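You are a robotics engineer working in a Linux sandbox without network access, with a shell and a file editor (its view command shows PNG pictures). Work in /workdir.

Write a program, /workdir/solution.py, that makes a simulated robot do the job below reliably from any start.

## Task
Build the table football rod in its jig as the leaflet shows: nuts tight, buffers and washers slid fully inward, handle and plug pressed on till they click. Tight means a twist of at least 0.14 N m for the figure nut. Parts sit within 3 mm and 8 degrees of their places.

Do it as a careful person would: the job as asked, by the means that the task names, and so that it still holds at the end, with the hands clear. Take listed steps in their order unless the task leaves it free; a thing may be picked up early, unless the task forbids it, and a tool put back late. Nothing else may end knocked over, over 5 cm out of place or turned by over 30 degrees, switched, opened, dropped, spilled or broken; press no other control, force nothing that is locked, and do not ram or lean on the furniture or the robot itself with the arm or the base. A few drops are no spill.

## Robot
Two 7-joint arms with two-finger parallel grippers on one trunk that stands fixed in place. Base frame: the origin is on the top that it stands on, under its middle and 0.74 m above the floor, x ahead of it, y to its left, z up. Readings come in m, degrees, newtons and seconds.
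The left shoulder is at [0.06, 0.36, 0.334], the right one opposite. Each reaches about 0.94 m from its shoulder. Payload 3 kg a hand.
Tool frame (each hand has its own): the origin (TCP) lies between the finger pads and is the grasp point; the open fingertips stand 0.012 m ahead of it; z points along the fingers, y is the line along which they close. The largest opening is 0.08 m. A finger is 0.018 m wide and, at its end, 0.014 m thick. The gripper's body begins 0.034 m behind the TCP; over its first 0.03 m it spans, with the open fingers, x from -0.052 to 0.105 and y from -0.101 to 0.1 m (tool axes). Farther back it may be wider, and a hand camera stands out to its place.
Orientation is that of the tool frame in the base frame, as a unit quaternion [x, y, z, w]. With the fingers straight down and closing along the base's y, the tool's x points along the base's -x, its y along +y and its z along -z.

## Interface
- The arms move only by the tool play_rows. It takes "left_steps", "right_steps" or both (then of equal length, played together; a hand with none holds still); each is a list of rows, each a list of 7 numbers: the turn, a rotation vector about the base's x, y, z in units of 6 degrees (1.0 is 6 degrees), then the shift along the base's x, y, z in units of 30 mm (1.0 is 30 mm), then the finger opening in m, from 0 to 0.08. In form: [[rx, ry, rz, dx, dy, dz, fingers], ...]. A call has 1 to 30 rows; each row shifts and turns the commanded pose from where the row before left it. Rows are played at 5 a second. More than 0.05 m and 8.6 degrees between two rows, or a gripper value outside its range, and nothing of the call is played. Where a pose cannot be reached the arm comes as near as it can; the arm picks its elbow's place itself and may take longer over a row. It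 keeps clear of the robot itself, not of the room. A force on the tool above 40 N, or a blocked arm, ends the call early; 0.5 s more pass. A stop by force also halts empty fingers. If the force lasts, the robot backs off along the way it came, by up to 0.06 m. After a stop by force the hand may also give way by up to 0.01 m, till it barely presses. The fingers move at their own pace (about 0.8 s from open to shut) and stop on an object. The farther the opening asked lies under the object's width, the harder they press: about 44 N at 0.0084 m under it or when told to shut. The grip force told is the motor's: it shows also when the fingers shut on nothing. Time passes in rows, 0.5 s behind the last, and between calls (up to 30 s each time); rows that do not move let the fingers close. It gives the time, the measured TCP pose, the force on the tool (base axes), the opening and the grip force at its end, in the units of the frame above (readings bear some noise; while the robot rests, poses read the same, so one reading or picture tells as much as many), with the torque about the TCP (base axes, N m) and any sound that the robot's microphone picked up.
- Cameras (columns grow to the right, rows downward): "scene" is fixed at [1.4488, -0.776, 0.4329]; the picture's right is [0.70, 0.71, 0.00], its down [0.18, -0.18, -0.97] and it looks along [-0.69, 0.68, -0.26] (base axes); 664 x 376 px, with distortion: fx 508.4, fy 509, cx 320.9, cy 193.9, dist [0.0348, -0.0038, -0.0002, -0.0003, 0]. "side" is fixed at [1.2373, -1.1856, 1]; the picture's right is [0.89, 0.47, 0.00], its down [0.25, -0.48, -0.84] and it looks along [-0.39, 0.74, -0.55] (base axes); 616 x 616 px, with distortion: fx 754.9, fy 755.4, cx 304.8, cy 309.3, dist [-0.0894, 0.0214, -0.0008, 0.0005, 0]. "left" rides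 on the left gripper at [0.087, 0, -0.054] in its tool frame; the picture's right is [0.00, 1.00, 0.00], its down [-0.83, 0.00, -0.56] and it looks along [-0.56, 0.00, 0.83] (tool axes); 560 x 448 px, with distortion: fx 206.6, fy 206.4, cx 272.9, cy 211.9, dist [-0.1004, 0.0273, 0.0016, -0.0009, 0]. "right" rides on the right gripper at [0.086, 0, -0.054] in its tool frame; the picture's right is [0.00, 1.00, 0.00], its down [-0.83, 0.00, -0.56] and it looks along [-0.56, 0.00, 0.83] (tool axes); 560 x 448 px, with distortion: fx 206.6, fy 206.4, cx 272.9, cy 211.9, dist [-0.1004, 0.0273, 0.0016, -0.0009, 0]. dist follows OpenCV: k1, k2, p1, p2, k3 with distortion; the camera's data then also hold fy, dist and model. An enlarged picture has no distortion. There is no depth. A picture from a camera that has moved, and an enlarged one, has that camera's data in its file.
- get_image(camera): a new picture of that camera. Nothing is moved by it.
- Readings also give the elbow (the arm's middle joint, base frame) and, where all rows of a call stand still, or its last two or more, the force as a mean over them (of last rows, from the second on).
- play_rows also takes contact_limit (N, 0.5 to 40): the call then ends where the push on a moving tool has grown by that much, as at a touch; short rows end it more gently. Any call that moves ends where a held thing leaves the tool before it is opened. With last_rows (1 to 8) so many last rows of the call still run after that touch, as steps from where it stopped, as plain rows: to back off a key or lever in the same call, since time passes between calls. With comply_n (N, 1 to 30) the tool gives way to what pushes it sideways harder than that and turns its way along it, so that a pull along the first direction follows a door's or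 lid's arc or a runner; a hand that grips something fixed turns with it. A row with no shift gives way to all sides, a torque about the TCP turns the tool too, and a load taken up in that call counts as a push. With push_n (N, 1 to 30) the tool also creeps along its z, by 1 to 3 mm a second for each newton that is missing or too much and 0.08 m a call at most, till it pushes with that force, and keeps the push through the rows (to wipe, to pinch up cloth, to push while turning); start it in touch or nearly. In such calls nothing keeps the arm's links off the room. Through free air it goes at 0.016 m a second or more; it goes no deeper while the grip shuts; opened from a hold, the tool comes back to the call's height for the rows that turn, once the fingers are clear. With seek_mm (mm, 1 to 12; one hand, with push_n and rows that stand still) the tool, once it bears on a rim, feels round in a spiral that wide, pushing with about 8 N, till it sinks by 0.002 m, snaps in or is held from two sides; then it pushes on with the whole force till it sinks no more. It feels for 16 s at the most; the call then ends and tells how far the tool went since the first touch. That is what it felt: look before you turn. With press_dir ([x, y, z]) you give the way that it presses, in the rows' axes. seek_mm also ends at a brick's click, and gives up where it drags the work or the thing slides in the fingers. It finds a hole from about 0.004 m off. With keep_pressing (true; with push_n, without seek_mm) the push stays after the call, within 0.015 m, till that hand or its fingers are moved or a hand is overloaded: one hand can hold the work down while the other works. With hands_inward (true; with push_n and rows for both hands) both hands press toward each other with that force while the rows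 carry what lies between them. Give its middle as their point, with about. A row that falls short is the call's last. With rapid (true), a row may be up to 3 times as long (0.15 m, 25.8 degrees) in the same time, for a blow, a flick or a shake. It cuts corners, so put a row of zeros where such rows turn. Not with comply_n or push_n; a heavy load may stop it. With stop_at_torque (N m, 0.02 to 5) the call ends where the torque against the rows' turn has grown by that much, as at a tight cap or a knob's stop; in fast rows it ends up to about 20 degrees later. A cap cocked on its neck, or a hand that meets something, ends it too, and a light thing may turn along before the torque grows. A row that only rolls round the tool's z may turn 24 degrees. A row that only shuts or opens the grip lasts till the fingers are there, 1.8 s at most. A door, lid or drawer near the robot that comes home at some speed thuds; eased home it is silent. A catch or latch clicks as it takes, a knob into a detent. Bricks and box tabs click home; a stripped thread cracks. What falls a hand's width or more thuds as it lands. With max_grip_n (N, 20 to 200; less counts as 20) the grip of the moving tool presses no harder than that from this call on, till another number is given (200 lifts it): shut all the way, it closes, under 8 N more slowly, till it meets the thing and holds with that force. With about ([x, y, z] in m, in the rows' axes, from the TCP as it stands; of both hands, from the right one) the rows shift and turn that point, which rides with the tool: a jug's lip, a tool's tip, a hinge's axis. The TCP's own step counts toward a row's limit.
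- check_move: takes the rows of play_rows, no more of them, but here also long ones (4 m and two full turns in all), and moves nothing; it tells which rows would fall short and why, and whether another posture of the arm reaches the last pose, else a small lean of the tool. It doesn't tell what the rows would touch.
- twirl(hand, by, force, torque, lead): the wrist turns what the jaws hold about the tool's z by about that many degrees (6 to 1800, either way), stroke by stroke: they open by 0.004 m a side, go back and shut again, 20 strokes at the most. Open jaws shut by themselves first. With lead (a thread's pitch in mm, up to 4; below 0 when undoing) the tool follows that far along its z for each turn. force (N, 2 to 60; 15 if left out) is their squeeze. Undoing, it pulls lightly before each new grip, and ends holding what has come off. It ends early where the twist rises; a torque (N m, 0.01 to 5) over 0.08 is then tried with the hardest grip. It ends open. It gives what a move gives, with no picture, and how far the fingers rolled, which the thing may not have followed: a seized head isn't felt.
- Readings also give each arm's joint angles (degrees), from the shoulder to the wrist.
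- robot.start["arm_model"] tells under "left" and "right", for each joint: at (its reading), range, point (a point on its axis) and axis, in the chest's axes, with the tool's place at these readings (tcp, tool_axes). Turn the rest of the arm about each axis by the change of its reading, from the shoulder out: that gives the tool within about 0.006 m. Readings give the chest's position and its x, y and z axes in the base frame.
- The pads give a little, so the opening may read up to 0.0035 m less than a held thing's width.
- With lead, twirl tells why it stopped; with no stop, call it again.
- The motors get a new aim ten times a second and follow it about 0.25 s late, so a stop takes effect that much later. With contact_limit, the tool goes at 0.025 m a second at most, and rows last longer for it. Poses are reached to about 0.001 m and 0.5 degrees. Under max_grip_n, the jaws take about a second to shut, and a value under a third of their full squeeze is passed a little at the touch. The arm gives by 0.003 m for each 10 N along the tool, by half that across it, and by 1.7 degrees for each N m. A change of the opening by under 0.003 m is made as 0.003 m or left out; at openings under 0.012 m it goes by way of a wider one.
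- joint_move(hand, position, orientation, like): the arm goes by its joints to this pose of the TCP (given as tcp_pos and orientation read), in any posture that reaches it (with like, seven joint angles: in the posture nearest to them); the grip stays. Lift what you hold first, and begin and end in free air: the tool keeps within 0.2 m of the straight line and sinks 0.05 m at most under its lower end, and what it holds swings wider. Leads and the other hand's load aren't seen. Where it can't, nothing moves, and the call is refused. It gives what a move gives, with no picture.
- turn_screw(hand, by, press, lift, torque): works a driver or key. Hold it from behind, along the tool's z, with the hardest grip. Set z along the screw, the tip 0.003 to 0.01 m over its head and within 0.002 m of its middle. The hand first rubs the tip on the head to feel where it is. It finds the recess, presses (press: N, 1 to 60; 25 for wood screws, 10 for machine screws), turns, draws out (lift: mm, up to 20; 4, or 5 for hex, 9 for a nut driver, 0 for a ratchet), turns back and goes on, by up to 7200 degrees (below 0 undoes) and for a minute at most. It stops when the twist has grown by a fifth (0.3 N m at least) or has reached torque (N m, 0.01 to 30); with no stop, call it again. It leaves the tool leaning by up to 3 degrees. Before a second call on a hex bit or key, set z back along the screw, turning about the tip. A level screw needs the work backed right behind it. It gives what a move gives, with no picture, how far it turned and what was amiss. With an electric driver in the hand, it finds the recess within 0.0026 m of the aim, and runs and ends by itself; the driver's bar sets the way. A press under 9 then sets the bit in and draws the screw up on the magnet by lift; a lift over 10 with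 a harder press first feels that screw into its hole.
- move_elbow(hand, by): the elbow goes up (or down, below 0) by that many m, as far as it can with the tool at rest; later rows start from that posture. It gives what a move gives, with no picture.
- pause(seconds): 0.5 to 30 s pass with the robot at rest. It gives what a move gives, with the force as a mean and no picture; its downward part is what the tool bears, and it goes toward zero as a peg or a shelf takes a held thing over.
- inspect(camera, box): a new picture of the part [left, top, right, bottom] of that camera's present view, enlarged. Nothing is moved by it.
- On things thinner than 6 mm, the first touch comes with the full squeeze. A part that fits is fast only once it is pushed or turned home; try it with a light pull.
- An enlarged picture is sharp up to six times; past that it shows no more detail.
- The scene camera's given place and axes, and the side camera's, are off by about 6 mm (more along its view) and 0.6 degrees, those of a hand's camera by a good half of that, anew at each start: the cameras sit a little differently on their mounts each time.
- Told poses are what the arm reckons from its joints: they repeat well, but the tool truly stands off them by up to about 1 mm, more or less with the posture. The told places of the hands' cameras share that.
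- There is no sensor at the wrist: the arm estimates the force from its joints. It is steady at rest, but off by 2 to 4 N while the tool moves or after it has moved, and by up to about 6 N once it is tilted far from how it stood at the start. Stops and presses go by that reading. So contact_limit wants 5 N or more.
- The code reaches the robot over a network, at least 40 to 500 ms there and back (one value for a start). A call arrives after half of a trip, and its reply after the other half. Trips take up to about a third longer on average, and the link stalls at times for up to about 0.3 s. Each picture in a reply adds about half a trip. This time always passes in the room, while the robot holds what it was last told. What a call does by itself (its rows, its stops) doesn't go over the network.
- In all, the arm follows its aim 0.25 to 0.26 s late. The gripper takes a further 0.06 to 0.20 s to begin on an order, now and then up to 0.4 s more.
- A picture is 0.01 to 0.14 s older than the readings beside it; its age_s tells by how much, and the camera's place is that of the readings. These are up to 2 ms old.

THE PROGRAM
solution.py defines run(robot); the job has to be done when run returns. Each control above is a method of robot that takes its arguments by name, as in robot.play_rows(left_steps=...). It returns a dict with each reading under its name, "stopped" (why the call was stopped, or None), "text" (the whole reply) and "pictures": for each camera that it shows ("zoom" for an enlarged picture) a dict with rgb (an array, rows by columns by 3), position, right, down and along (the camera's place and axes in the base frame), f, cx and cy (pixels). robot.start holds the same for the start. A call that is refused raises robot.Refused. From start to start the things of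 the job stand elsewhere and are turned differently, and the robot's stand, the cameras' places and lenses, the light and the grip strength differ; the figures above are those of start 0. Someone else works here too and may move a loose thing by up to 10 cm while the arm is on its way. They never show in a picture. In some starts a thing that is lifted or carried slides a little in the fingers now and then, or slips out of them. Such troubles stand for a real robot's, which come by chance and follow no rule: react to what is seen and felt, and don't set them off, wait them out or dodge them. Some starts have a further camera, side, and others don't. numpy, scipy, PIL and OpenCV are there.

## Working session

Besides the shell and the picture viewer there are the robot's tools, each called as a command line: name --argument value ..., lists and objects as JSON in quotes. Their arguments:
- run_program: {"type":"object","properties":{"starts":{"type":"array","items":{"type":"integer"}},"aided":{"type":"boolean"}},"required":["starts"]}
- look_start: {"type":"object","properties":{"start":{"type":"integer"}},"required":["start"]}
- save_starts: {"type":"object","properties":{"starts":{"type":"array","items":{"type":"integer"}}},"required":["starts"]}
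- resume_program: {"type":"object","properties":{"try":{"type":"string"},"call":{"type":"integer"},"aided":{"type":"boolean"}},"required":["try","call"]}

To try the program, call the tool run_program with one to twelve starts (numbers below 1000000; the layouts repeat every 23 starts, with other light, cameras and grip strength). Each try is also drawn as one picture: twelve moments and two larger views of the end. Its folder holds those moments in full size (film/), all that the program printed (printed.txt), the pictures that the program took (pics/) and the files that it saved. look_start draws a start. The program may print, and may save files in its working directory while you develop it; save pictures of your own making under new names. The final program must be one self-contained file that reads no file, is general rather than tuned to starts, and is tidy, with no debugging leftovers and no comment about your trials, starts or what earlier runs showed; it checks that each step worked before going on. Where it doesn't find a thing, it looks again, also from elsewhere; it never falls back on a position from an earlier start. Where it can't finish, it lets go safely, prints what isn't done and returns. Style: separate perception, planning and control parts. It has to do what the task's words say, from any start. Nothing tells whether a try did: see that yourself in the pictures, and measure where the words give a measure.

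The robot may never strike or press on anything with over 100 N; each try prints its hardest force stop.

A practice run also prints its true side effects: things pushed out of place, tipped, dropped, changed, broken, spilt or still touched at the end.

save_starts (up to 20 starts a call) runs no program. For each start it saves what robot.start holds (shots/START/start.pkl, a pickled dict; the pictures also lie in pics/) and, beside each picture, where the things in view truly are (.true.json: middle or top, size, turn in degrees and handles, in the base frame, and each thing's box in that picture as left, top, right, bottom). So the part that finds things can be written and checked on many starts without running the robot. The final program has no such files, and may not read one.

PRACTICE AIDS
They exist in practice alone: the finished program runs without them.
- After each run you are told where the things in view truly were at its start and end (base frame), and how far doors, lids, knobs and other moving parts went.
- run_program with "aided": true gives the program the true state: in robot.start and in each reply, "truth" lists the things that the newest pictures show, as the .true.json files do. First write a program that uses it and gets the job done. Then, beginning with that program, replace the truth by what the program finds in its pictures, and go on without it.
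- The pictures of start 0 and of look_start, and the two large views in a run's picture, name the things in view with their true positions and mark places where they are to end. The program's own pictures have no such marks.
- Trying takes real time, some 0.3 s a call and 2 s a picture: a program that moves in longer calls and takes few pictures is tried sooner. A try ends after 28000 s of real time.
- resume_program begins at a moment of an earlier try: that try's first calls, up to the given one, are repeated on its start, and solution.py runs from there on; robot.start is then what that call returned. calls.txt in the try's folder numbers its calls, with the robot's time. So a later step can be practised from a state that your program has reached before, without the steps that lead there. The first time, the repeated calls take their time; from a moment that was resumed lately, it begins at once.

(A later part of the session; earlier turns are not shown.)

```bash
    def fit_rod(self):
        bench = self.bench

        def holding(rod):
            return {arm: [rod @ inverse(arm.load.pose)] for arm in self.arms}

        self.make_way()
        self.take_rod()
        seat, hover = bench.seat(1), STUD_TIP + 12 * MM
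        move(holding(at_height(self.right.load.taken, seat[2, 3] + hover + 6 * MM)), 2 * NEAR, settle=0)
        move(holding(raised(seat, hover + 6 * MM)), 2 * NEAR)
        for aside in search_pattern(DOWN, 0.7 * MM):
            for _ in range(4):
                rod = self.look_at_rod()
                seat = through(*(origin(self.measure(arm, BACK, bench.seat(1 + arm.side), IN_JIG, covers=[
                    Part(ROD_PIECE, rod @ shift(y=arm.side * NEST_PITCH))])) for arm in self.arms))
                miss = difference(rod, moved(raised(seat, hover), aside))
                if length(miss[:2]) < 0.5 * MM and abs(miss[2]) < 2 * MM and abs(miss[4]) < 2 and abs(miss[5]) < 0.15:
                    break
                move(holding(moved(raised(seat, hover), aside)), NEAR)
            if not play(rows_along(holding(moved(raised(seat, 20 * MM), aside)), CREEP, 2), contact_limit=TOUCH + 1):
                play(rows_along(holding(raised(seat, -0.5 * MM)), 2 * MM, 2), contact_limit=TOUCH + 1)
                if all((arm.pose @ arm.load.pose)[2, 3] < seat[2, 3] + 2.5 * MM for arm in self.arms):
                    self.let_rod_go()
                    bench.fitted.append(Part(ROD, seat @ BAND_FROM_MIDDLE_HOLE))
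                    return
            move(holding(moved(raised(seat, hover), aside)), 2 * MM)
        raise Trouble("the rod does not go over the studs")

    # ---- nuts ----

    def put_nut_on(self, k):
        bench = self.bench
        arm = self.fetch(NUT, bench.seat(k), keyed=False)
        yaw = -90 * arm.side
        self.look_down(arm, yaw, origin(bench.seat(k)))
        seat = self.measure(arm, FRONT, bench.seat(k), IN_JIG)
        entry = shift(*origin(seat)) @ shift(z=STUD_TIP) @ turn(z=heading(arm.pose @ arm.load.pose))
        self.insert(arm, entry, DOWN, 4.7 * MM, 0.8 * MM)
        bench.fitted.append(Part(NUT, raised(seat, HALF_THICKNESS)))
        arm.let_go(arm.load.grip.width)

    def tighten(self, k):
        """Turns the nut down till it sits on the figure and the twist has reached the torque twice in a row."""
        bench, grip = self.bench, FITTING_GRIPS[NUT]
        seat = shift(*origin(bench.seat(k))) @ shift(z=HALF_THICKNESS)
        arm = self.use(min(self.arms, key=lambda arm: length(origin(arm.aim) - origin(seat))))
        nut, tight, slips = raised(seat, 4 * MM), 0, 0
        if length(origin(arm.aim) - origin(nut)) > 25 * MM:
            arm.opening = grip.width + 12 * MM
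            arm.travel(tool_down(origin(nut) + (0, 0, 25 * MM), -90 * arm.side), bench.clear_height)
        for _ in range(10):
            nut = self.measure(arm, NUT, nut, ON_STUD)
            left = nut[2, 3] - seat[2, 3]
            if tight >= 2 and left < 0.7 * MM:
                arm.move(raised(arm.aim, 30 * MM), pace=2 * NEAR)
                return
            arm.move(tool_down(origin(nut) + (0, 0, 15.5 * MM), tool_yaw(arm.aim)), pace=2 * MM)
            reached = arm.twirl(360 * max(left, 0) / THREAD_PITCH + 240, NUT_TORQUES[slips >= 2])
            tight, slips = tight + 1 if reached else 0, slips + (not reached and left < 0.4 * MM)
        raise Trouble("the nut does not get tight")

    # ---- what goes on the rod's ends ----

    def rod_end(self, arm):
        """The pose of the rod's end on the arm's side, with y outward."""
        bench, side = self.bench, arm.side
        figure = origin(self.locate(arm, FRONT, bench.seat(1 + side)))
        end = bench.outward(side, ROD_ENDS[side])
        if side < 0:
            return moved(end, figure - origin(bench.seat(0)))
        band = origin(self.locate(arm, ROD, bench.seat(1) @ BAND_FROM_MIDDLE_HOLE))
        return moved(through(figure, band), (figure - band) / 2) @ shift(y=ROD_ENDS[side] - NEST_PITCH)

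    def put_ring_on(self, kind, side):
        arm, seat = self.arm_at(shift(y=side)), self.bench.ring_seat(kind, side)
        end = self.rod_end(arm)
        self.fetch(kind, end, arm, keyed=False)
        if arm.load.pose[0, 1] < 0:
            arm.load.pose, arm.load.taken = (pose @ turn(z=180) for pose in (arm.load.pose, arm.load.taken))
        self.insert(arm, end @ shift(y=HALF_LENGTHS[kind]), -end[:3, 1], 8 * MM, 1.2 * MM)
        stand_off = max(0, FINGER_EDGE + 2 * MM - HALF_LENGTHS[kind] - arm.load.pose[0, 3])
        goal = end @ shift(y=apply(inverse(end), origin(seat))[1] + stand_off)
        arm.feel(self.tool_for(arm, goal), NEAR, TOUCH + 2)
        self.leave(arm, kind, arm.pose @ arm.load.pose)

    def slide_in(self, kind, side):
        """Pushes a ring inward, with the fingers astride the rod, till it is seen at its seat."""
        arm, seat = self.arm_at(shift(y=side)), self.bench.ring_seat(kind, side)
        ring = next(part for part in self.bench.fitted if part.kind is kind and side * part.pose[1, 3] > 0)
        for pushes in range(4):
            guess = seat @ shift(y=apply(inverse(seat), origin(ring.pose))[1], z=-0.6 * MM)
            self.look_down(arm, -90 * side, origin(guess))
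            ring.pose = self.measure(arm, kind, guess, ON_ROD, 8 * MM, [Part(ROD_PIECE, guess)])
            across, short, _ = apply(inverse(seat), origin(ring.pose))
            if short < (1.0 + 0.5 * pushes) * MM:
                return
            self.get_behind(arm, seat @ shift(across, short + HALF_LENGTHS[kind]), 18 * MM)
            arm.feel(moved(arm.aim, -(short + 5.7 * MM) * seat[:3, 1]), 2 * MM, TOUCH)
            arm.move(moved(arm.aim, 4 * MM * seat[:3, 1]), pace=2 * MM, settle=0)
            arm.move(raised(arm.aim, 30 * MM), pace=NEAR, settle=0)
            ring.pose = seat
        raise Trouble(f"the {kind.name} does not slide fully in")

    def put_handle_on(self):
        arm = self.left
        end = self.rod_end(arm)
        entry, way = end @ shift(y=HALF_LENGTHS[HANDLE]), -end[:3, 1]
        self.fetch(HANDLE, entry, arm)
        self.insert(arm, entry, way, 8 * MM, 1.2 * MM)
        arm.feel(self.tool_for(arm, moved(entry, (HANDLE_BORE - 2 * MM) * way)), 2 * MM, TOUCH + 2)
        self.press_in_grip(arm, way)

    def put_plug_in(self):
        arm = self.left
        handle = next(part for part in self.bench.fitted if part.kind is HANDLE)
        handle.pose = self.locate(arm, HANDLE, handle.pose)
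        entry, way = handle.pose @ shift(y=HALF_LENGTHS[HANDLE] + SPIGOT), -handle.pose[:3, 1]
        self.fetch(PLUG, entry, arm)
        self.insert(arm, entry, way, 6 * MM, 1.2 * MM)
        self.press_in_grip(arm, way)

    def press_in_grip(self, arm, way):
        """Presses the held part home, as hard as a grip can be trusted to, and lets go of it."""
        arm.press(way, 16 * MM, 16)
        pose = arm.pose @ arm.load.pose
        self.leave(arm, arm.load.kind, self.bench.outward(1, apply(inverse(self.bench.seat(1)), origin(pose))[1]))

    def press_home(self, kind):
        """Unless the part has clicked in the grip, pushes on its end with the shut fingers till it does."""
        arm = self.left
        part = next(part for part in self.bench.fitted if part.kind is kind)
        if not arm.clicked:
            part.pose = self.locate(arm, kind, part.pose)
            self.get_behind(arm, part.pose @ shift(y=kind.points[:, 1].max()), 0.0)
            arm.feel(moved(arm.aim, -4 * MM * part.pose[:3, 1]), CREEP, TOUCH)
            clicked = arm.press(-part.pose[:3, 1], 26 * MM, 32)
            arm.move(moved(arm.aim, 6 * MM * part.pose[:3, 1]), pace=2 * MM)
            arm.move(raised(arm.aim, 35 * MM), pace=2 * NEAR)
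            if not clicked:
                raise Trouble(f"the {kind.name} has not clicked")


def run(robot):
    Job(robot).do()
E
sed -i 's/^import itertools$/import contextlib\nimport itertools/; s/^from dataclasses import dataclass, field$/from dataclasses import dataclass\nfrom functools import partial/' src/a_model.py
grep -n "heard" runs/032*/printed.txt runs/032*/calls.txt | head -3
```

```text
runs/032_start2/printed.txt:3:   [278 play_rows t=678.4] heard: snap
```

```bash
cd /workdir && cat build.sh && wc -l src/*.py && cat src/a_model.py
```

```text
#!/bin/bash
# build.sh [dev-main [checkpoint]]  : with an argument, a development build
cd /workdir
if [ -n "$1" ]; then cat src/[a-y]_*.py src/z_debug.py "$1" > solution.py; else cat src/[a-y]_*.py > solution.py; fi
if [ -n "$2" ]; then echo "STATE='$(cat $2)'" >> solution.py; fi
python3 -c "import ast;ast.parse(open('solution.py').read())"
  266 src/a_model.py
  414 src/b_perception.py
  193 src/c_planning.py
  193 src/d_control.py
  587 src/e_task.py
   82 src/z_debug.py
 1735 total
"""Builds the table football rod in its jig, in the order of the leaflet.

Parts of this file:
  geometry    rigid transforms and the shapes of the parts and of the hand
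  perception  finding parts in the hand cameras' pictures, camera calibration
  planning    grasps, viewpoints and free places
  control     moving the arms and fingers
  task        the leaflet's steps, each with its check

Lengths are in metres and angles in degrees; shapes are drawn in millimetres.
"""
import contextlib
import itertools
from dataclasses import dataclass
from functools import partial

import cv2
import numpy as np
from scipy.ndimage import median_filter
from scipy.spatial.transform import Rotation

MM = 0.001


class Trouble(Exception):
    """A step did not work."""


# ============================================================================
# Geometry
# ============================================================================

def shift(x=0.0, y=0.0, z=0.0):
    pose = np.eye(4)
    pose[:3, 3] = x, y, z
    return pose


def turn(x=0.0, y=0.0, z=0.0):
    pose = np.eye(4)
    pose[:3, :3] = Rotation.from_rotvec([x, y, z], degrees=True).as_matrix()
    return pose


def twist(six):
    return shift(*six[:3]) @ turn(*six[3:6])


def inverse(pose):
    return np.linalg.inv(pose)


def apply(pose, points):
    return np.asarray(points) @ pose[:3, :3].T + pose[:3, 3]


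def origin(pose):
    return pose[:3, 3].copy()


def moved(pose, by):
    """The pose shifted along the base's axes."""
    return shift(*by) @ pose


def raised(pose, by):
    return shift(z=by) @ pose


def at_height(pose, z):
    return raised(pose, z - pose[2, 3])


def rotation_vector(pose):
    return Rotation.from_matrix(pose[:3, :3]).as_rotvec(degrees=True)


def difference(pose, reference):
    """Shift and turn that lead from the reference to the pose, in the base's axes."""
    return np.r_[origin(pose) - origin(reference), rotation_vector(pose @ inverse(reference))]


def heading(pose):
    """Turn about the vertical of a pose whose z axis points roughly up."""
    return np.degrees(np.arctan2(pose[1, 0] - pose[0, 1], pose[0, 0] + pose[1, 1]))


def levelled(pose):
    return shift(*origin(pose)) @ turn(z=heading(pose))


def through(right, left):
    """The upright pose midway between two points whose y axis runs from the first to the second."""
    x, y, z = (left - right) / length(left - right)
    return shift(*(left + right) / 2) @ turn(z=np.degrees(np.arctan2(-x, y))) @ turn(x=np.degrees(np.arcsin(z)))


def tilt(pose, reference=np.eye(4), axis=2):
    """The angle between an axis of the pose and the same axis of the reference."""
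    return np.degrees(np.arccos(np.clip(pose[:3, axis] @ reference[:3, axis], -1, 1)))


def wrapped(angle, middle=0.0):
    return (angle - middle + 180.0) % 360.0 - 180.0 + middle


def length(vector):
    return float(np.linalg.norm(vector))


FINGERS_DOWN = turn(y=180)


def tool_down(position, yaw=0.0):
    return shift(*position) @ turn(z=yaw) @ FINGERS_DOWN


def tool_yaw(tool):
    return heading(tool @ FINGERS_DOWN)


def box(xs, ys, zs, rounding=0.3):
    low, high = np.sort([xs, ys, zs], axis=1).T
    octant = np.array([v for v in itertools.product(range(4), repeat=3) if sum(v) == 3], float)
    octant /= np.linalg.norm(octant, axis=1, keepdims=True)
    signs = np.array(list(itertools.product((-1, 1), repeat=3)))
    corners = signs[:, None] * ((high - low) / 2 - rounding + rounding * octant)
    return ((low + high) / 2 + corners).reshape(-1, 3) * MM


def lathe(profile, axis="z", at=(0, 0, 0), sides=48):
    """Body of revolution from (radius, place along the axis) pairs."""
    angles = np.arange(sides) * 2 * np.pi / sides
    rings = np.vstack([np.c_[r * np.cos(angles), r * np.sin(angles), np.full(sides, h)] for r, h in profile])
    return (np.roll(rings, "zxy".index(axis), axis=1) + at) * MM


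def cylinder(radius, start, end, axis="z", chamfer=0.6, at=(0, 0, 0)):
    return lathe([(radius - chamfer, start), (radius, start + chamfer),
                  (radius, end - chamfer), (radius - chamfer, end)], axis, at)


@dataclass
class Piece:
    """A convex piece of a shape.

    cue names the colour by which its outline shows; without one it only hides
    other outlines. With a normal it is a mark on a face, such as a hole.
    """
    points: np.ndarray
    cue: str = None
    normal: tuple = None


# A figure's half has its origin on the stud's axis in the joint face, x toward
# the feet and z along the stud. Round parts for the rod have their axis along y.

def figure_half(side):
    return [Piece(box((-20, 22), (-14.95, 14.95), (0, 14 * side), 3.0), "red"),
            Piece(box((-39.9, -20), (-8.9, 8.9), (0, 10 * side), 3.8), "red"),
            Piece(box((22, 34), (-8.5, 8.5), (0, 8.5 * side), 0.8)),
            Piece(box((34, 60.2), (-6.9, 6.9), (0, 5.5 * side), 1.2), "red"),
            Piece(box((60.2, 74.9), (-11.9, 11.9), (0, 7.4 * side), 1.5), "dark"),
            Piece(lathe([(7.5, -15.5), (7.5, 15.5)], "y", sides=12))]


def nest_shape():
    pieces = [Piece(box((-24.45, 24.45), (-18.45, 18.45), (-19.8, 0)), "wood")]
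    for sx, sy in itertools.product((-1, 1), repeat=2):
        pieces += [Piece(box((24.45 * sx, 13.55 * sx), (18.45 * sy, 15.5 * sy), (-1, 7)), "wood"),
                   Piece(box((24.45 * sx, 21.5 * sx), (15.5 * sy, 8.9 * sy), (-1, 7)), "wood")]
    return pieces


def hand_shape(gap):
    """Fingers and palm in the tool frame, a little oversize."""
    half = gap / MM / 2
    pieces = [Piece(box((-30, 30), (-101, 101), (-90, -35), 3))]
    for side in (-1, 1):
        tip = box((-9.3, 9.3), (side * (half - 0.3), side * (half + 14.5)), (-6, 10.5), 1.5)
        neck = box((-9.3, 9.3), (side * (half + 8), side * (half + 16)), (-8, -5))
        wrist = box((-10.5, 10.5), (side * (half + 12), side * (half + 27)), (-34, -21))
        pieces += [Piece(tip), Piece(np.vstack([neck, wrist]))]
    return pieces


def grid(xs, ys, step):
    axes = [np.linspace(low, high, int(np.ceil((high - low) / step)) + 1) for low, high in (xs, ys)]
    return np.stack(np.meshgrid(*axes), axis=-1).reshape(-1, 2)


def hand_underside(gap):
    """Points on those faces of fingers, palm and camera that look along the tool's z."""
    finger = grid((-10, 10), (0, 27), 2)
    depth = np.where(finger[:, 1] < 15.5, 12, np.interp(finger[:, 1], (15.5, 27), (-6, -22)))
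    finger = np.c_[finger[:, 0], gap / MM / 2 + finger[:, 1], depth]
    body = np.vstack([grid((-33, 33), (-102, 102), 4), grid((-54, 107), (-30, 30), 4)])
    return np.vstack([finger, finger * (1, -1, 1), np.c_[body, np.full(len(body), -33)]]) * MM


def disc(radius, height):
    return lathe([(radius, height)])


@dataclass(eq=False)
class Kind:
    """A kind of part.

    A lie is a pose in which it can rest over a point of the mat, with the turn after which it
    looks the same again. The look is the coloured pieces by which it is told from afar.
    """
    name: str
    shape: list
    lies: list
    look: list = None

    def __post_init__(self):
        self.look = self.look or [piece for piece in self.shape if piece.cue == self.shape[0].cue]
        self.points = np.vstack([piece.points for piece in self.shape if piece.cue] or [self.shape[0].points])


@dataclass(eq=False)
class Part:
    kind: Kind
    pose: np.ndarray

    @property
    def outlines(self):
        return [apply(self.pose, piece.points) for piece in self.kind.shape]


def lying(height, repeat, attitude=np.eye(4)):
    return shift(z=height * MM) @ attitude, repeat


FOOT_REST = Piece(box((62, 73), (-10, 10), (-19.8, 7)), "wood")
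NEST = Kind("nest", nest_shape(), [lying(32, 360)], nest_shape() + [FOOT_REST])
PLATE = Kind("plate", [Piece(box((-57, 70), (-186, 186), (-32, -19.8)))], [])
BACK = Kind("figure back", figure_half(-1) + [Piece(cylinder(2.5, -7, 24))], [lying(14, 360)])
FRONT = Kind("figure front", figure_half(1) + [Piece(disc(2.9, 14), "hole", (0, 0, 1))], [lying(0, 360)])
NUT = Kind("nut", [Piece(cylinder(10.47, 0, 10), "brass")], [lying(0, 0)])
BUFFER = Kind("buffer", [Piece(cylinder(13.48, -11, 11, "y"), "dark")], [lying(13.5, 180)])
WASHER = Kind("washer", [Piece(cylinder(13.5, -2, 2, "y"), "white")], [lying(13.5, 180)])
HANDLE = Kind("handle", [Piece(cylinder(15.96, -50.1, 50.1, "y"), "dark")], [lying(16, 180)])
PLUG = Kind("plug", [Piece(lathe([(13.2, 0), (13.45, 0.4), (13.45, 10.15), (12.95, 11.4), (11.7, 11.9)], "y"), "red"),
                     Piece(lathe([(7.97, -10.1), (8.97, -8), (8.97, 0)], "y"), "red")], [lying(13.5, 360)])
GREY_BAND = Piece(cylinder(7.05, -31, 31, "y", 0.2), "dark")
ROD = Kind("rod", [GREY_BAND, Piece(cylinder(7, -593, -31, "y")), Piece(cylinder(7, 31, 37, "y"))], [lying(26, 360)],
           [GREY_BAND, Piece(box((-7, 7), (-130, -31), (-7, 7)), "other"), Piece(box((-7, 7), (42, 52), (-7, 7)), "mat")])

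ROD_PIECE = Kind("piece of rod", [Piece(cylinder(7, -35, 35, "y"))], [])

NEST_PITCH = 150 * MM
NEST_SIDE = 18.5 * MM
NEST_ABOVE_MAT = 32 * MM
HALF_THICKNESS = 14 * MM
STUD_TIP = 24 * MM
SEAT_IN_NEST = shift(-1 * MM, 0, HALF_THICKNESS)
BAND_FROM_MIDDLE_HOLE = shift(y=333 * MM)
ROD_ENDS = {-1: 260 * MM, 1: 370 * MM}
HALF_LENGTHS = {BUFFER: 11 * MM, WASHER: 2 * MM, HANDLE: 50 * MM}
HANDLE_BORE = 59 * MM
SPIGOT = 10 * MM
THREAD_PITCH = 0.8 * MM
FINGERTIP = 12 * MM
FINGER_EDGE = 9 * MM
```

```bash
cd /workdir && cat src/b_perception.py
```

```text
# ============================================================================
# Perception
# ============================================================================

# Each cue is higher on the thing that it names than on what lies around it.
CUES = {"red": lambda r, g, b: r - g,
        "wood": lambda r, g, b: r - b,
        "brass": lambda r, g, b: (r + g) / 2 - b,
        "dark": lambda r, g, b: -(r + g + b) / 3,
        "white": lambda r, g, b: 150 * np.log(r / g) + 45 * np.log(np.minimum(g, 100)),
        "hole": lambda r, g, b: -r}


class View:
    """A picture of a hand camera, with the tool's pose and the camera's mount."""

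    def __init__(self, picture, tool, mount, gap):
        self.rgb = picture["rgb"]
        self.focal = np.array([picture["f"], picture.get("fy", picture["f"])])
        self.middle = np.array([picture["cx"], picture["cy"]])
        self.dist = np.array(picture.get("dist", np.zeros(5)), float)
        self.tool, self.mount, self.gap = tool, mount, gap
        self._cues = {}

    @property
    def camera(self):
        return self.tool @ self.mount

    @property
    def size(self):
        return np.array(self.rgb.shape[1::-1])

    def pixels(self, local):
        """Pixels of points given in the camera's frame."""
        depth = np.maximum(local[:, 2], 0.005)
        x, y = np.clip(local[:, 0] / depth, -3, 3), np.clip(local[:, 1] / depth, -3, 3)
        k1, k2, p1, p2, k3 = self.dist
        r2 = x * x + y * y
        radial = 1 + r2 * (k1 + r2 * (k2 + r2 * k3))
        bent = np.c_[x * radial + 2 * p1 * x * y + p2 * (r2 + 2 * x * x),
                     y * radial + p1 * (r2 + 2 * y * y) + 2 * p2 * x * y]
        return bent * self.focal + self.middle

    def project(self, points):
        return self.pixels(apply(inverse(self.camera), np.atleast_2d(points)))

    def cue(self, name):
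        if name not in self._cues:
            mixed = CUES[name](*cv2.split(self.rgb.astype(np.float32) + 8))
            self._cues[name] = cv2.GaussianBlur(mixed, (0, 0), 1.0)
        return self._cues[name]

    def hand_outlines(self):
        to_camera = inverse(self.mount)
        return [hull(self.pixels(apply(to_camera, piece.points)))[1] for piece in hand_shape(self.gap)]


def sample(image, pixels):
    pixels = pixels.astype(np.float32)
    return cv2.remap(image, pixels[..., 0], pixels[..., 1], cv2.INTER_LINEAR, borderMode=cv2.BORDER_REPLICATE)


def hull(pixels):
    index = cv2.convexHull(pixels.astype(np.float32), returnPoints=False)[:, 0]
    return index, pixels[index]


def depth_inside(polygon, pixels):
    """How far pixels lie inside a convex polygon; negative outside."""
    edges = np.roll(polygon, -1, axis=0) - polygon
    sizes = np.linalg.norm(edges, axis=1)
    real = sizes > 1e-6
    if not real.any():
        return np.full(len(pixels), -np.inf)
    outward = np.c_[edges[real, 1], -edges[real, 0]] / sizes[real, None]
    return -(pixels @ outward.T - (polygon[real] * outward).sum(axis=1)).max(axis=1)


def outline(view, shape, to_camera, spacing=4.0):
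    """Points on the shape's visible outline, as (cue, points in its frame, outward normals)."""
    local = [apply(to_camera, piece.points) for piece in shape]
    hulls = [hull(view.pixels(points)) for points in local]
    hand = view.hand_outlines()
    found = []
    for piece, points, (index, polygon) in zip(shape, local, hulls):
        if piece.cue is None:
            continue
        if piece.normal is not None:
            sight = points.mean(axis=0)
            if (to_camera[:3, :3] @ piece.normal) @ sight > -0.2 * length(sight):
                continue
        edges = np.roll(polygon, -1, axis=0) - polygon
        sizes = np.linalg.norm(edges, axis=1)
        run = np.r_[0, np.cumsum(sizes)]
        along = np.arange(spacing / 2, run[-1], max(spacing, run[-1] / 1000))
        k = np.searchsorted(run, along, side="right") - 1
        part = (along - run[k]) / sizes[k]
        pixels = polygon[k] + edges[k] * part[:, None]
        normals = np.c_[edges[k, 1], -edges[k, 0]] / sizes[k, None]
        seen = ((pixels > 4) & (pixels < view.size - 5)).all(axis=1)
        covers = hand + [h[1] for other, h in zip(shape, hulls)
                         if other is not piece and other.normal is None and piece.normal is None]
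        for cover in covers:
            seen &= depth_inside(cover, pixels + 3 * normals) < -1.5
        a, b = index[k][seen], np.roll(index, -1)[k][seen]
        part = part[seen] * points[a, 2] / (part[seen] * points[a, 2] + (1 - part[seen]) * points[b, 2])
        if len(a):
            on_part = piece.points[a] + (piece.points[b] - piece.points[a]) * part[:, None]
            found.append((piece.cue, on_part, normals[seen]))
    return found


def find_edges(image, pixels, normals, reach):
    """Along each normal, the offset of the cue's steepest drop, and whether there is one."""
    steps = np.arange(-reach - 1, reach + 1.01, 0.5)
    profile = sample(image, pixels[:, None] + normals[:, None] * steps[:, None])
    drop, steps = (profile[:, :-4] - profile[:, 4:]) / 2, steps[2:-2]
    rows = np.arange(len(pixels))
    best = np.clip(np.argmax(drop * (1 - 0.4 * (steps / reach) ** 2), axis=1), 1, len(steps) - 2)
    for _ in range(3):
        uphill = (drop[rows, best + 1] > drop[rows, best]).astype(int) - (drop[rows, best - 1] > drop[rows, best])
        best = np.clip(best + uphill, 1, len(steps) - 2)
    before, peak, after = drop[rows, best - 1], drop[rows, best], drop[rows, best + 1]
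    offset = steps[best] + 0.25 * (before - after) / np.minimum(before - 2 * peak + after, -1e-6)
    return offset, (peak > 1.2) & (peak >= before) & (peak >= after)


def edge_matches(view, shape, to_camera, reach):
    """Outline points, their normals and the edges found for them; also how many were sought."""
    matches, sought = [(np.zeros((0, 3)), np.zeros((0, 2)), np.zeros((0, 2)))], 0
    for cue, points, normals in outline(view, shape, to_camera):
        pixels = view.pixels(apply(to_camera, points))
        offset, found = find_edges(view.cue(cue), pixels, normals, reach)
        matches.append((points[found], normals[found], (pixels + normals * offset[:, None])[found]))
        sought += len(points)
    return [np.concatenate(column) for column in zip(*matches)], sought


def shifted_matches(view, shape, to_camera, radius):
    """Matches from sliding the whole outline over the picture to where it fits best."""
    groups = outline(view, shape, to_camera, spacing=8.0)
    if not groups:
        return np.zeros((0, 3)), np.zeros((0, 2)), np.zeros((0, 2))
    sight = to_camera[:3, :3] @ np.vstack([g[1] for g in groups]).mean(axis=0) + origin(to_camera)
    reach = min(radius * view.focal[0] / max(sight[2], 0.02), 140.0)
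    stride = max(1.5, reach / 30)
    grid = np.arange(-reach, reach + stride, stride)
    slides = np.stack(np.meshgrid(grid, grid), axis=-1).reshape(-1, 2)
    score = -0.02 * sum(len(g[1]) for g in groups) * (slides ** 2).sum(axis=1) / reach ** 2
    for cue, points, normals in groups:
        pixels = view.pixels(apply(to_camera, points))[:, None] + slides
        across = (1.0 + stride) * normals[:, None]
        score += np.tanh((sample(view.cue(cue), pixels - across) - sample(view.cue(cue), pixels + across)) / 15).sum(0)
    points, normals = (np.vstack([g[k] for g in groups]) for k in (1, 2))
    return points, normals, view.pixels(apply(to_camera, points)) + slides[np.argmax(score)]


def align(views, shape, place, spread, search, reaches=(12, 8, 5, 3, 3)):
    """Fits parameters so that the shape's outline lies on the edges in all views.

    place(x, k) gives the shape's pose in camera k; x is expected within spread of zero.
    Edges may all show a little too far out or in, which is fitted along.
    Returns x and, for each view, the share of the outline that met an edge.
    """
    spread = np.r_[spread, 0.3]
    x = np.zeros(len(spread))

    def misses(x, matches):
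        return [((view.pixels(apply(place(x, k), points)) - edges) * normals).sum(axis=1) + x[-1]
                for k, (view, (points, normals, edges)) in enumerate(zip(views, matches))]

    def improved(x, matches, scale, weight):
        for _ in range(2):
            miss = np.concatenate(misses(x, matches))
            slope = np.array([np.concatenate(misses(x + 1e-3 * step, matches)) - miss
                              for step in np.diag(spread)]).T * 1e3
            change = np.zeros(len(x))
            for _ in range(8):
                trust = weight / (1 + ((miss + slope @ change) / scale) ** 2)
                change = -np.linalg.solve(slope.T @ (slope * trust[:, None]) + np.eye(len(x)),
                                          slope.T @ (trust * miss) + x / spread)
            x = x + change * spread
        return x

    if search:
        x = improved(x, [shifted_matches(view, shape, place(x, k), search) for k, view in enumerate(views)], 50, 0.02)
    for reach in reaches:
        matches, sought = zip(*(edge_matches(view, shape, place(x, k), reach) for k, view in enumerate(views)))
        x = improved(x, matches, max(reach / 4, 0.7), 0.1)
    shares = [(np.abs(miss) < 1.5).sum() / max(count, 20) for miss, count in zip(misses(x, matches), sought)]
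    return x[:-1], shares


def fit_pose(views, shape, guess, spread, search=5 * MM, axes=np.eye(4)):
    """The pose near the guess at which the shape matches the views, and the share of outline that matches.

    spread gives the guess's uncertainty along and about the axes, by default those of the base.
    """
    frame = moved(axes, origin(guess) - origin(axes))
    cameras, within = [inverse(view.camera) @ frame for view in views], inverse(frame) @ guess
    x, shares = align(views, shape, lambda x, k: cameras[k] @ twist(x) @ within, spread, search)
    return frame @ twist(x) @ within, min(shares)


def with_covers(shape, pose, covers):
    """The shape, with the parts that stand before it as pieces that hide its outline."""
    return shape + [Piece(apply(inverse(pose), points)) for part in covers for points in part.outlines]


def held_pose(view, kind, held):
    """The pose in the tool frame of the part between the fingers, or None. It may have slid or swung."""
    shape = kind.shape
    if kind is BUFFER:
        squash = min(1.0, (view.gap + MM) / np.ptp(kind.points[:, 0]))
        shape = [Piece(piece.points * (squash, 1, 1), piece.cue) for piece in shape]
    tries = [(0, 5 * MM, (1.5 * MM, 0.3 * MM, 0.7 * MM, 0.7, 2, 0.7))]
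    tries += [(swing, 14 * MM, (6 * MM, 0.3 * MM, 3 * MM, 1.5, 8, 1.5)) for swing in (0, -15, 15, -30, 30)]
    best, share = None, 0.45
    for swing, search, spread in tries:
        fit = fit_pose([view], shape, view.tool @ turn(y=swing) @ held, spread, search, view.tool)
        if fit[1] > share + (0.0 if best is None else 0.1):
            best, share = inverse(view.tool) @ fit[0], fit[1]
        if share > 0.8:
            break
    return best


def calibrate(views, nest):
    """The camera's true mount, and the nest's pose, from views of a nest at different wrist angles."""
    told = views[0].mount
    spread = [5 * MM] * 3 + [0.5] * 3 + [6 * MM] * 3 + [0.1, 0.1, 2.0]

    def place(x, k):
        wobble = x[12 + 3 * k:15 + 3 * k]
        return inverse(shift(*wobble) @ views[k].tool @ told @ twist(x[:6])) @ nest @ twist(x[6:12])

    x, shares = align(views, NEST.shape, place, spread + [0.2 * MM] * 3 * len(views), 16 * MM, (14, 10, 7, 5, 3, 3))
    return told @ twist(x[:6]), nest @ twist(x[6:12]), min(shares)


def ramp(values, low, high):
    return np.clip((values - low) / (high - low), 0, 1)


def narrower(image, cells):
    """The image without its patches that are wider than so many cells."""
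    return cv2.morphologyEx(image, cv2.MORPH_TOPHAT, cv2.getStructuringElement(cv2.MORPH_ELLIPSE, (cells, cells)))


def grown(mask, cells):
    return cv2.dilate(mask, cv2.getStructuringElement(cv2.MORPH_ELLIPSE, (2 * cells + 1, 2 * cells + 1)))


class Chart:
    """A picture redrawn as a map of the bench, with its colours sorted by comparing them to the mat's."""

    CELL = 2 * MM
    CORNER = np.array([0.16, -0.64])
    CELLS = (320, 640)

    def __init__(self, view, mat, covers=(), plate=None):
        """covers are outlines of known things, which are left out; on the plate dark and white tell nothing."""
        self.eye, self.mat, self.level = origin(view.camera), mat, mat + 12 * MM
        cells = np.indices(self.CELLS).reshape(2, -1).T
        points = np.c_[self.CORNER + cells * self.CELL, np.full(len(cells), self.level)]
        pixels = view.project(points)
        seen = ((pixels > 1) & (pixels < view.size - 2)).all(axis=1)
        seen &= np.linalg.norm((points - self.eye)[:, :2], axis=1) < 1.3 * (self.eye[2] - self.level)
        for cover in view.hand_outlines():
            seen[seen] = depth_inside(cover, pixels[seen]) < -3
        self.seen = seen.reshape(self.CELLS)
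        self.colours = self.sorted_colours(sample(view.rgb, pixels.reshape(*self.CELLS, 2)).astype(np.float32) + 4)
        covered = grown(self.drawn([self.shadow(points) for points in covers]), 2)
        self.colours = {name: image * (1 - covered) for name, image in self.colours.items()}
        if plate is not None:
            for name in ("dark", "white", "other"):
                self.colours[name] *= 1 - grown(self.drawn([self.shadow(plate)]), 3)

    def shadow(self, points):
        """Where the points appear on the map."""
        return self.eye + (points - self.eye) * (self.eye[2] - self.level) / (self.eye[2] - points[:, 2:])

    def sorted_colours(self, rgb):
        bright = rgb.mean(axis=2)
        redness, yellowness = np.log(rgb[..., 0] / rgb[..., 1]), np.log(rgb[..., 1] / rgb[..., 2])
        lit = self.seen & (bright > 0.65 * np.percentile(bright[self.seen], 75))
        greenest = lit & (redness < np.percentile(redness[lit], 40))
        redness, yellowness = redness - np.median(redness[greenest]), yellowness - np.median(yellowness[greenest])
        mat = (lit & (np.abs(redness) < 0.045) & (np.abs(yellowness) < 0.045)).astype(np.uint8)
        mat = cv2.morphologyEx(mat, cv2.MORPH_OPEN, np.ones((7, 7)))
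        self.on_mat = cv2.fillConvexPoly(np.zeros_like(mat), cv2.convexHull(cv2.findNonZero(mat)), 1)
        weight = np.float32(mat + 1e-3 * lit + 1e-6)
        bright /= cv2.GaussianBlur(bright * weight, (0, 0), 12) / cv2.GaussianBlur(weight, (0, 0), 12)
        red = ramp(redness, 0.45, 0.7)
        brass = ramp(yellowness, 0.4, 0.6) * (1 - red)
        wood = ramp(redness, 0.17, 0.25) * ramp(yellowness, 0.1, 0.18) * (1 - red) * (1 - brass)
        grey = (1 - red) * (1 - brass) * (1 - wood)
        other = np.maximum(ramp(np.hypot(redness, yellowness), 0.04, 0.08), ramp(np.abs(np.log(bright)), 0.35, 0.55))
        colours = {"red": red, "brass": brass, "wood": wood, "other": other,
                   "dark": narrower(grey * ramp(bright, 0.85, 0.5), 29),
                   "white": narrower(grey * ramp(bright, 0.95, 1.25) * ramp(redness, 0.03, 0.07), 17)}
        return {name: np.float32(image * grown(self.on_mat, 3) * self.seen) for name, image in colours.items()}

    @classmethod
    def drawn(cls, polygons, size=None):
        """The union of convex polygons, on the map's cells or on a patch of that many cells about the origin."""
        image = np.zeros(cls.CELLS if size is None else (size, size), np.uint8)
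        corner = cls.CORNER if size is None else -(size // 2) * cls.CELL
        for points in polygons:
            cells = hull((points[:, :2] - corner) / cls.CELL)[1]
            cv2.fillConvexPoly(image, np.round(cells[:, ::-1] * 16).astype(np.int32), 1, shift=4)
        return image

    def likeness(self, look, pose, colours):
        """For every cell, how well the look in that pose over it matches the colours: 1 at best."""
        outlines = [apply(pose, piece.points) for piece in look]
        size = 2 * int(np.abs(np.vstack(outlines)[:, :2]).max() / self.CELL) + 17
        body = self.drawn(outlines, size)
        around = grown(body, 6) - grown(body, 2)
        scores = []
        for cue in {piece.cue for piece in look}:
            inside = self.drawn([points for points, piece in zip(outlines, look) if piece.cue == cue], size)
            inside = inside if inside.sum() < 100 else cv2.erode(inside, np.ones((3, 3)))
            if cue == "mat":
                scores.append(1 - cv2.filter2D(colours["other"], -1, np.float32(inside / inside.sum())))
            else:
                scores.append(cv2.filter2D(colours[cue], -1, np.float32(inside / inside.sum() - around / around.sum())))
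        return (np.mean(scores, axis=0) + np.min(scores, axis=0)) / 2

    def sightings(self, kinds, least=0.45):
        """The parts that seem to show, likeliest first. What an earlier kind explains is hidden from later ones."""
        colours, found = dict(self.colours), []
        for kind in kinds:
            poses = [turn(z=yaw) @ lie for lie, repeat in kind.lies for yaw in np.arange(0, max(repeat, 1), 7.5)]
            best, which = np.zeros(self.CELLS, np.float32), np.zeros(self.CELLS, int)
            for k, pose in enumerate(poses):
                score = self.likeness(kind.look, pose, colours)
                which[score > best], best = k, np.maximum(best, score)
            while best.max() > least:
                cell = np.unravel_index(np.argmax(best), self.CELLS)
                pose = shift(*(self.CORNER + np.array(cell) * self.CELL), self.mat) @ poses[which[cell]]
                outlines = [apply(pose, piece.points) for piece in kind.look if piece.cue != "mat"]
                middle = (outlines[0][:, 2].min() + outlines[0][:, 2].max()) / 2
                parallax = (self.eye - origin(pose))[:2] * (middle - self.level) / (self.eye[2] - self.level)
                found.append(Part(kind, moved(pose, [*parallax, 0])))
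                body = self.drawn(outlines + Part(kind, pose).outlines)
                if best[cell] > 0.7:
                    colours = {name: image * (1 - grown(body, 3)) for name, image in colours.items()}
                best[grown(body, 6) > 0] = 0
        return found


def shows_stud(view, top_face):
    """Whether bright steel stands in the middle of a figure half's upper face, and not a dark hole."""
    green = view.rgb[..., 1].astype(np.float32)
    middle, around = (np.median(sample(green, view.project(apply(top_face, disc(radius, 0)))[None]))
                      for radius in (1.3, 7))
    return middle > around + 10


def groove_depth(view, handle):
    """How clearly the handle's two grooves show where they belong, toward its +y end."""
    along, around = np.meshgrid(np.arange(0, 48, 0.25), np.radians(np.arange(-25, 26, 5)))
    eye = apply(inverse(handle), origin(view.camera))
    around += np.arctan2(eye[0], eye[2])
    points = np.stack([16 * np.sin(around), along, 16 * np.cos(around)], axis=-1) * MM
    pixels = view.project(apply(handle, points.reshape(-1, 3))).reshape(*along.shape, 2)
    profile = sample(view.rgb.mean(axis=2, dtype=np.float32), pixels).mean(axis=0)
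    dips = median_filter(profile, 17, mode="nearest") - profile
    return sum(dips[np.abs(along[0] - groove) < 2.5].max() for groove in (10, 38))


def lying_spread(kind):
    tilt = 3.0 if kind is PLUG else 0.2
    return 6 * MM, 6 * MM, 0.3 * MM, tilt, tilt, 8.0


def recognised(view, seen, mat):
    """The part that a close-up shows where one was seen from afar, or None."""
    kind, fits = seen.kind, []
    for lie, repeat in kind.lies:
        yaws = [heading(seen.pose)] if np.ptp(kind.points, axis=0).max() > 0.05 else range(0, max(repeat, 1), 30)
        fits += [fit_pose([view], kind.shape, shift(*origin(seen.pose)[:2], mat) @ turn(z=yaw) @ lie,
                          lying_spread(kind), 9 * MM) for yaw in yaws]
    pose, share = max(fits, key=lambda fit: fit[1])
    if kind is FRONT and shows_stud(view, pose @ shift(z=HALF_THICKNESS)):
        kind = BACK
        pose, share = fit_pose([view], kind.shape, pose @ shift(z=HALF_THICKNESS), lying_spread(kind))
    if kind is HANDLE:
        pose = max(pose, pose @ turn(z=180), key=lambda handle: groove_depth(view, handle))
    return Part(kind, pose) if share > 0.55 else None


def cross_hole(view, guess, reach=9):
    """The middle of the mouth of one of the rod's cross holes, or None if none shows within reach millimetres.

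    The guess lies on the rod's axis, with y along the rod and z along the hole. Chrome mirrors
    the room in streaks along the rod, and the hole's rim is the one thing that cuts across them.
    """
    step, half = 0.1, 42
    x, y = np.meshgrid(*[np.arange(-reach - half * step, reach + half * step, step)] * 2)
    points = apply(guess, np.stack([x, y, np.full_like(x, 6.8)], axis=-1) * MM)
    pixels = view.project(points.reshape(-1, 3)).reshape(*x.shape, 2)
    skin = cv2.GaussianBlur(sample(view.rgb, pixels).astype(np.float32), (0, 0), 1.5)
    cuts = np.linalg.norm(np.gradient(skin, axis=0), axis=2)
    cuts /= cuts + 3
    u, v = np.meshgrid(*[np.arange(-half, half + 1) * step] * 2)
    radius = np.hypot(u, v) + 1e-9
    rim, beyond = (np.exp(-((radius - r) / 0.15) ** 2) * np.abs(v) / radius for r in (3.2, 3.9))
    score = cv2.filter2D(cuts, -1, np.float32(rim / rim.sum() - beyond / beyond.sum()))[half:-half, half:-half]
    best = tuple(np.array(np.unravel_index(np.argmax(score), score.shape)) + half)
    return points[best] if score.max() > 0.2 else None
```

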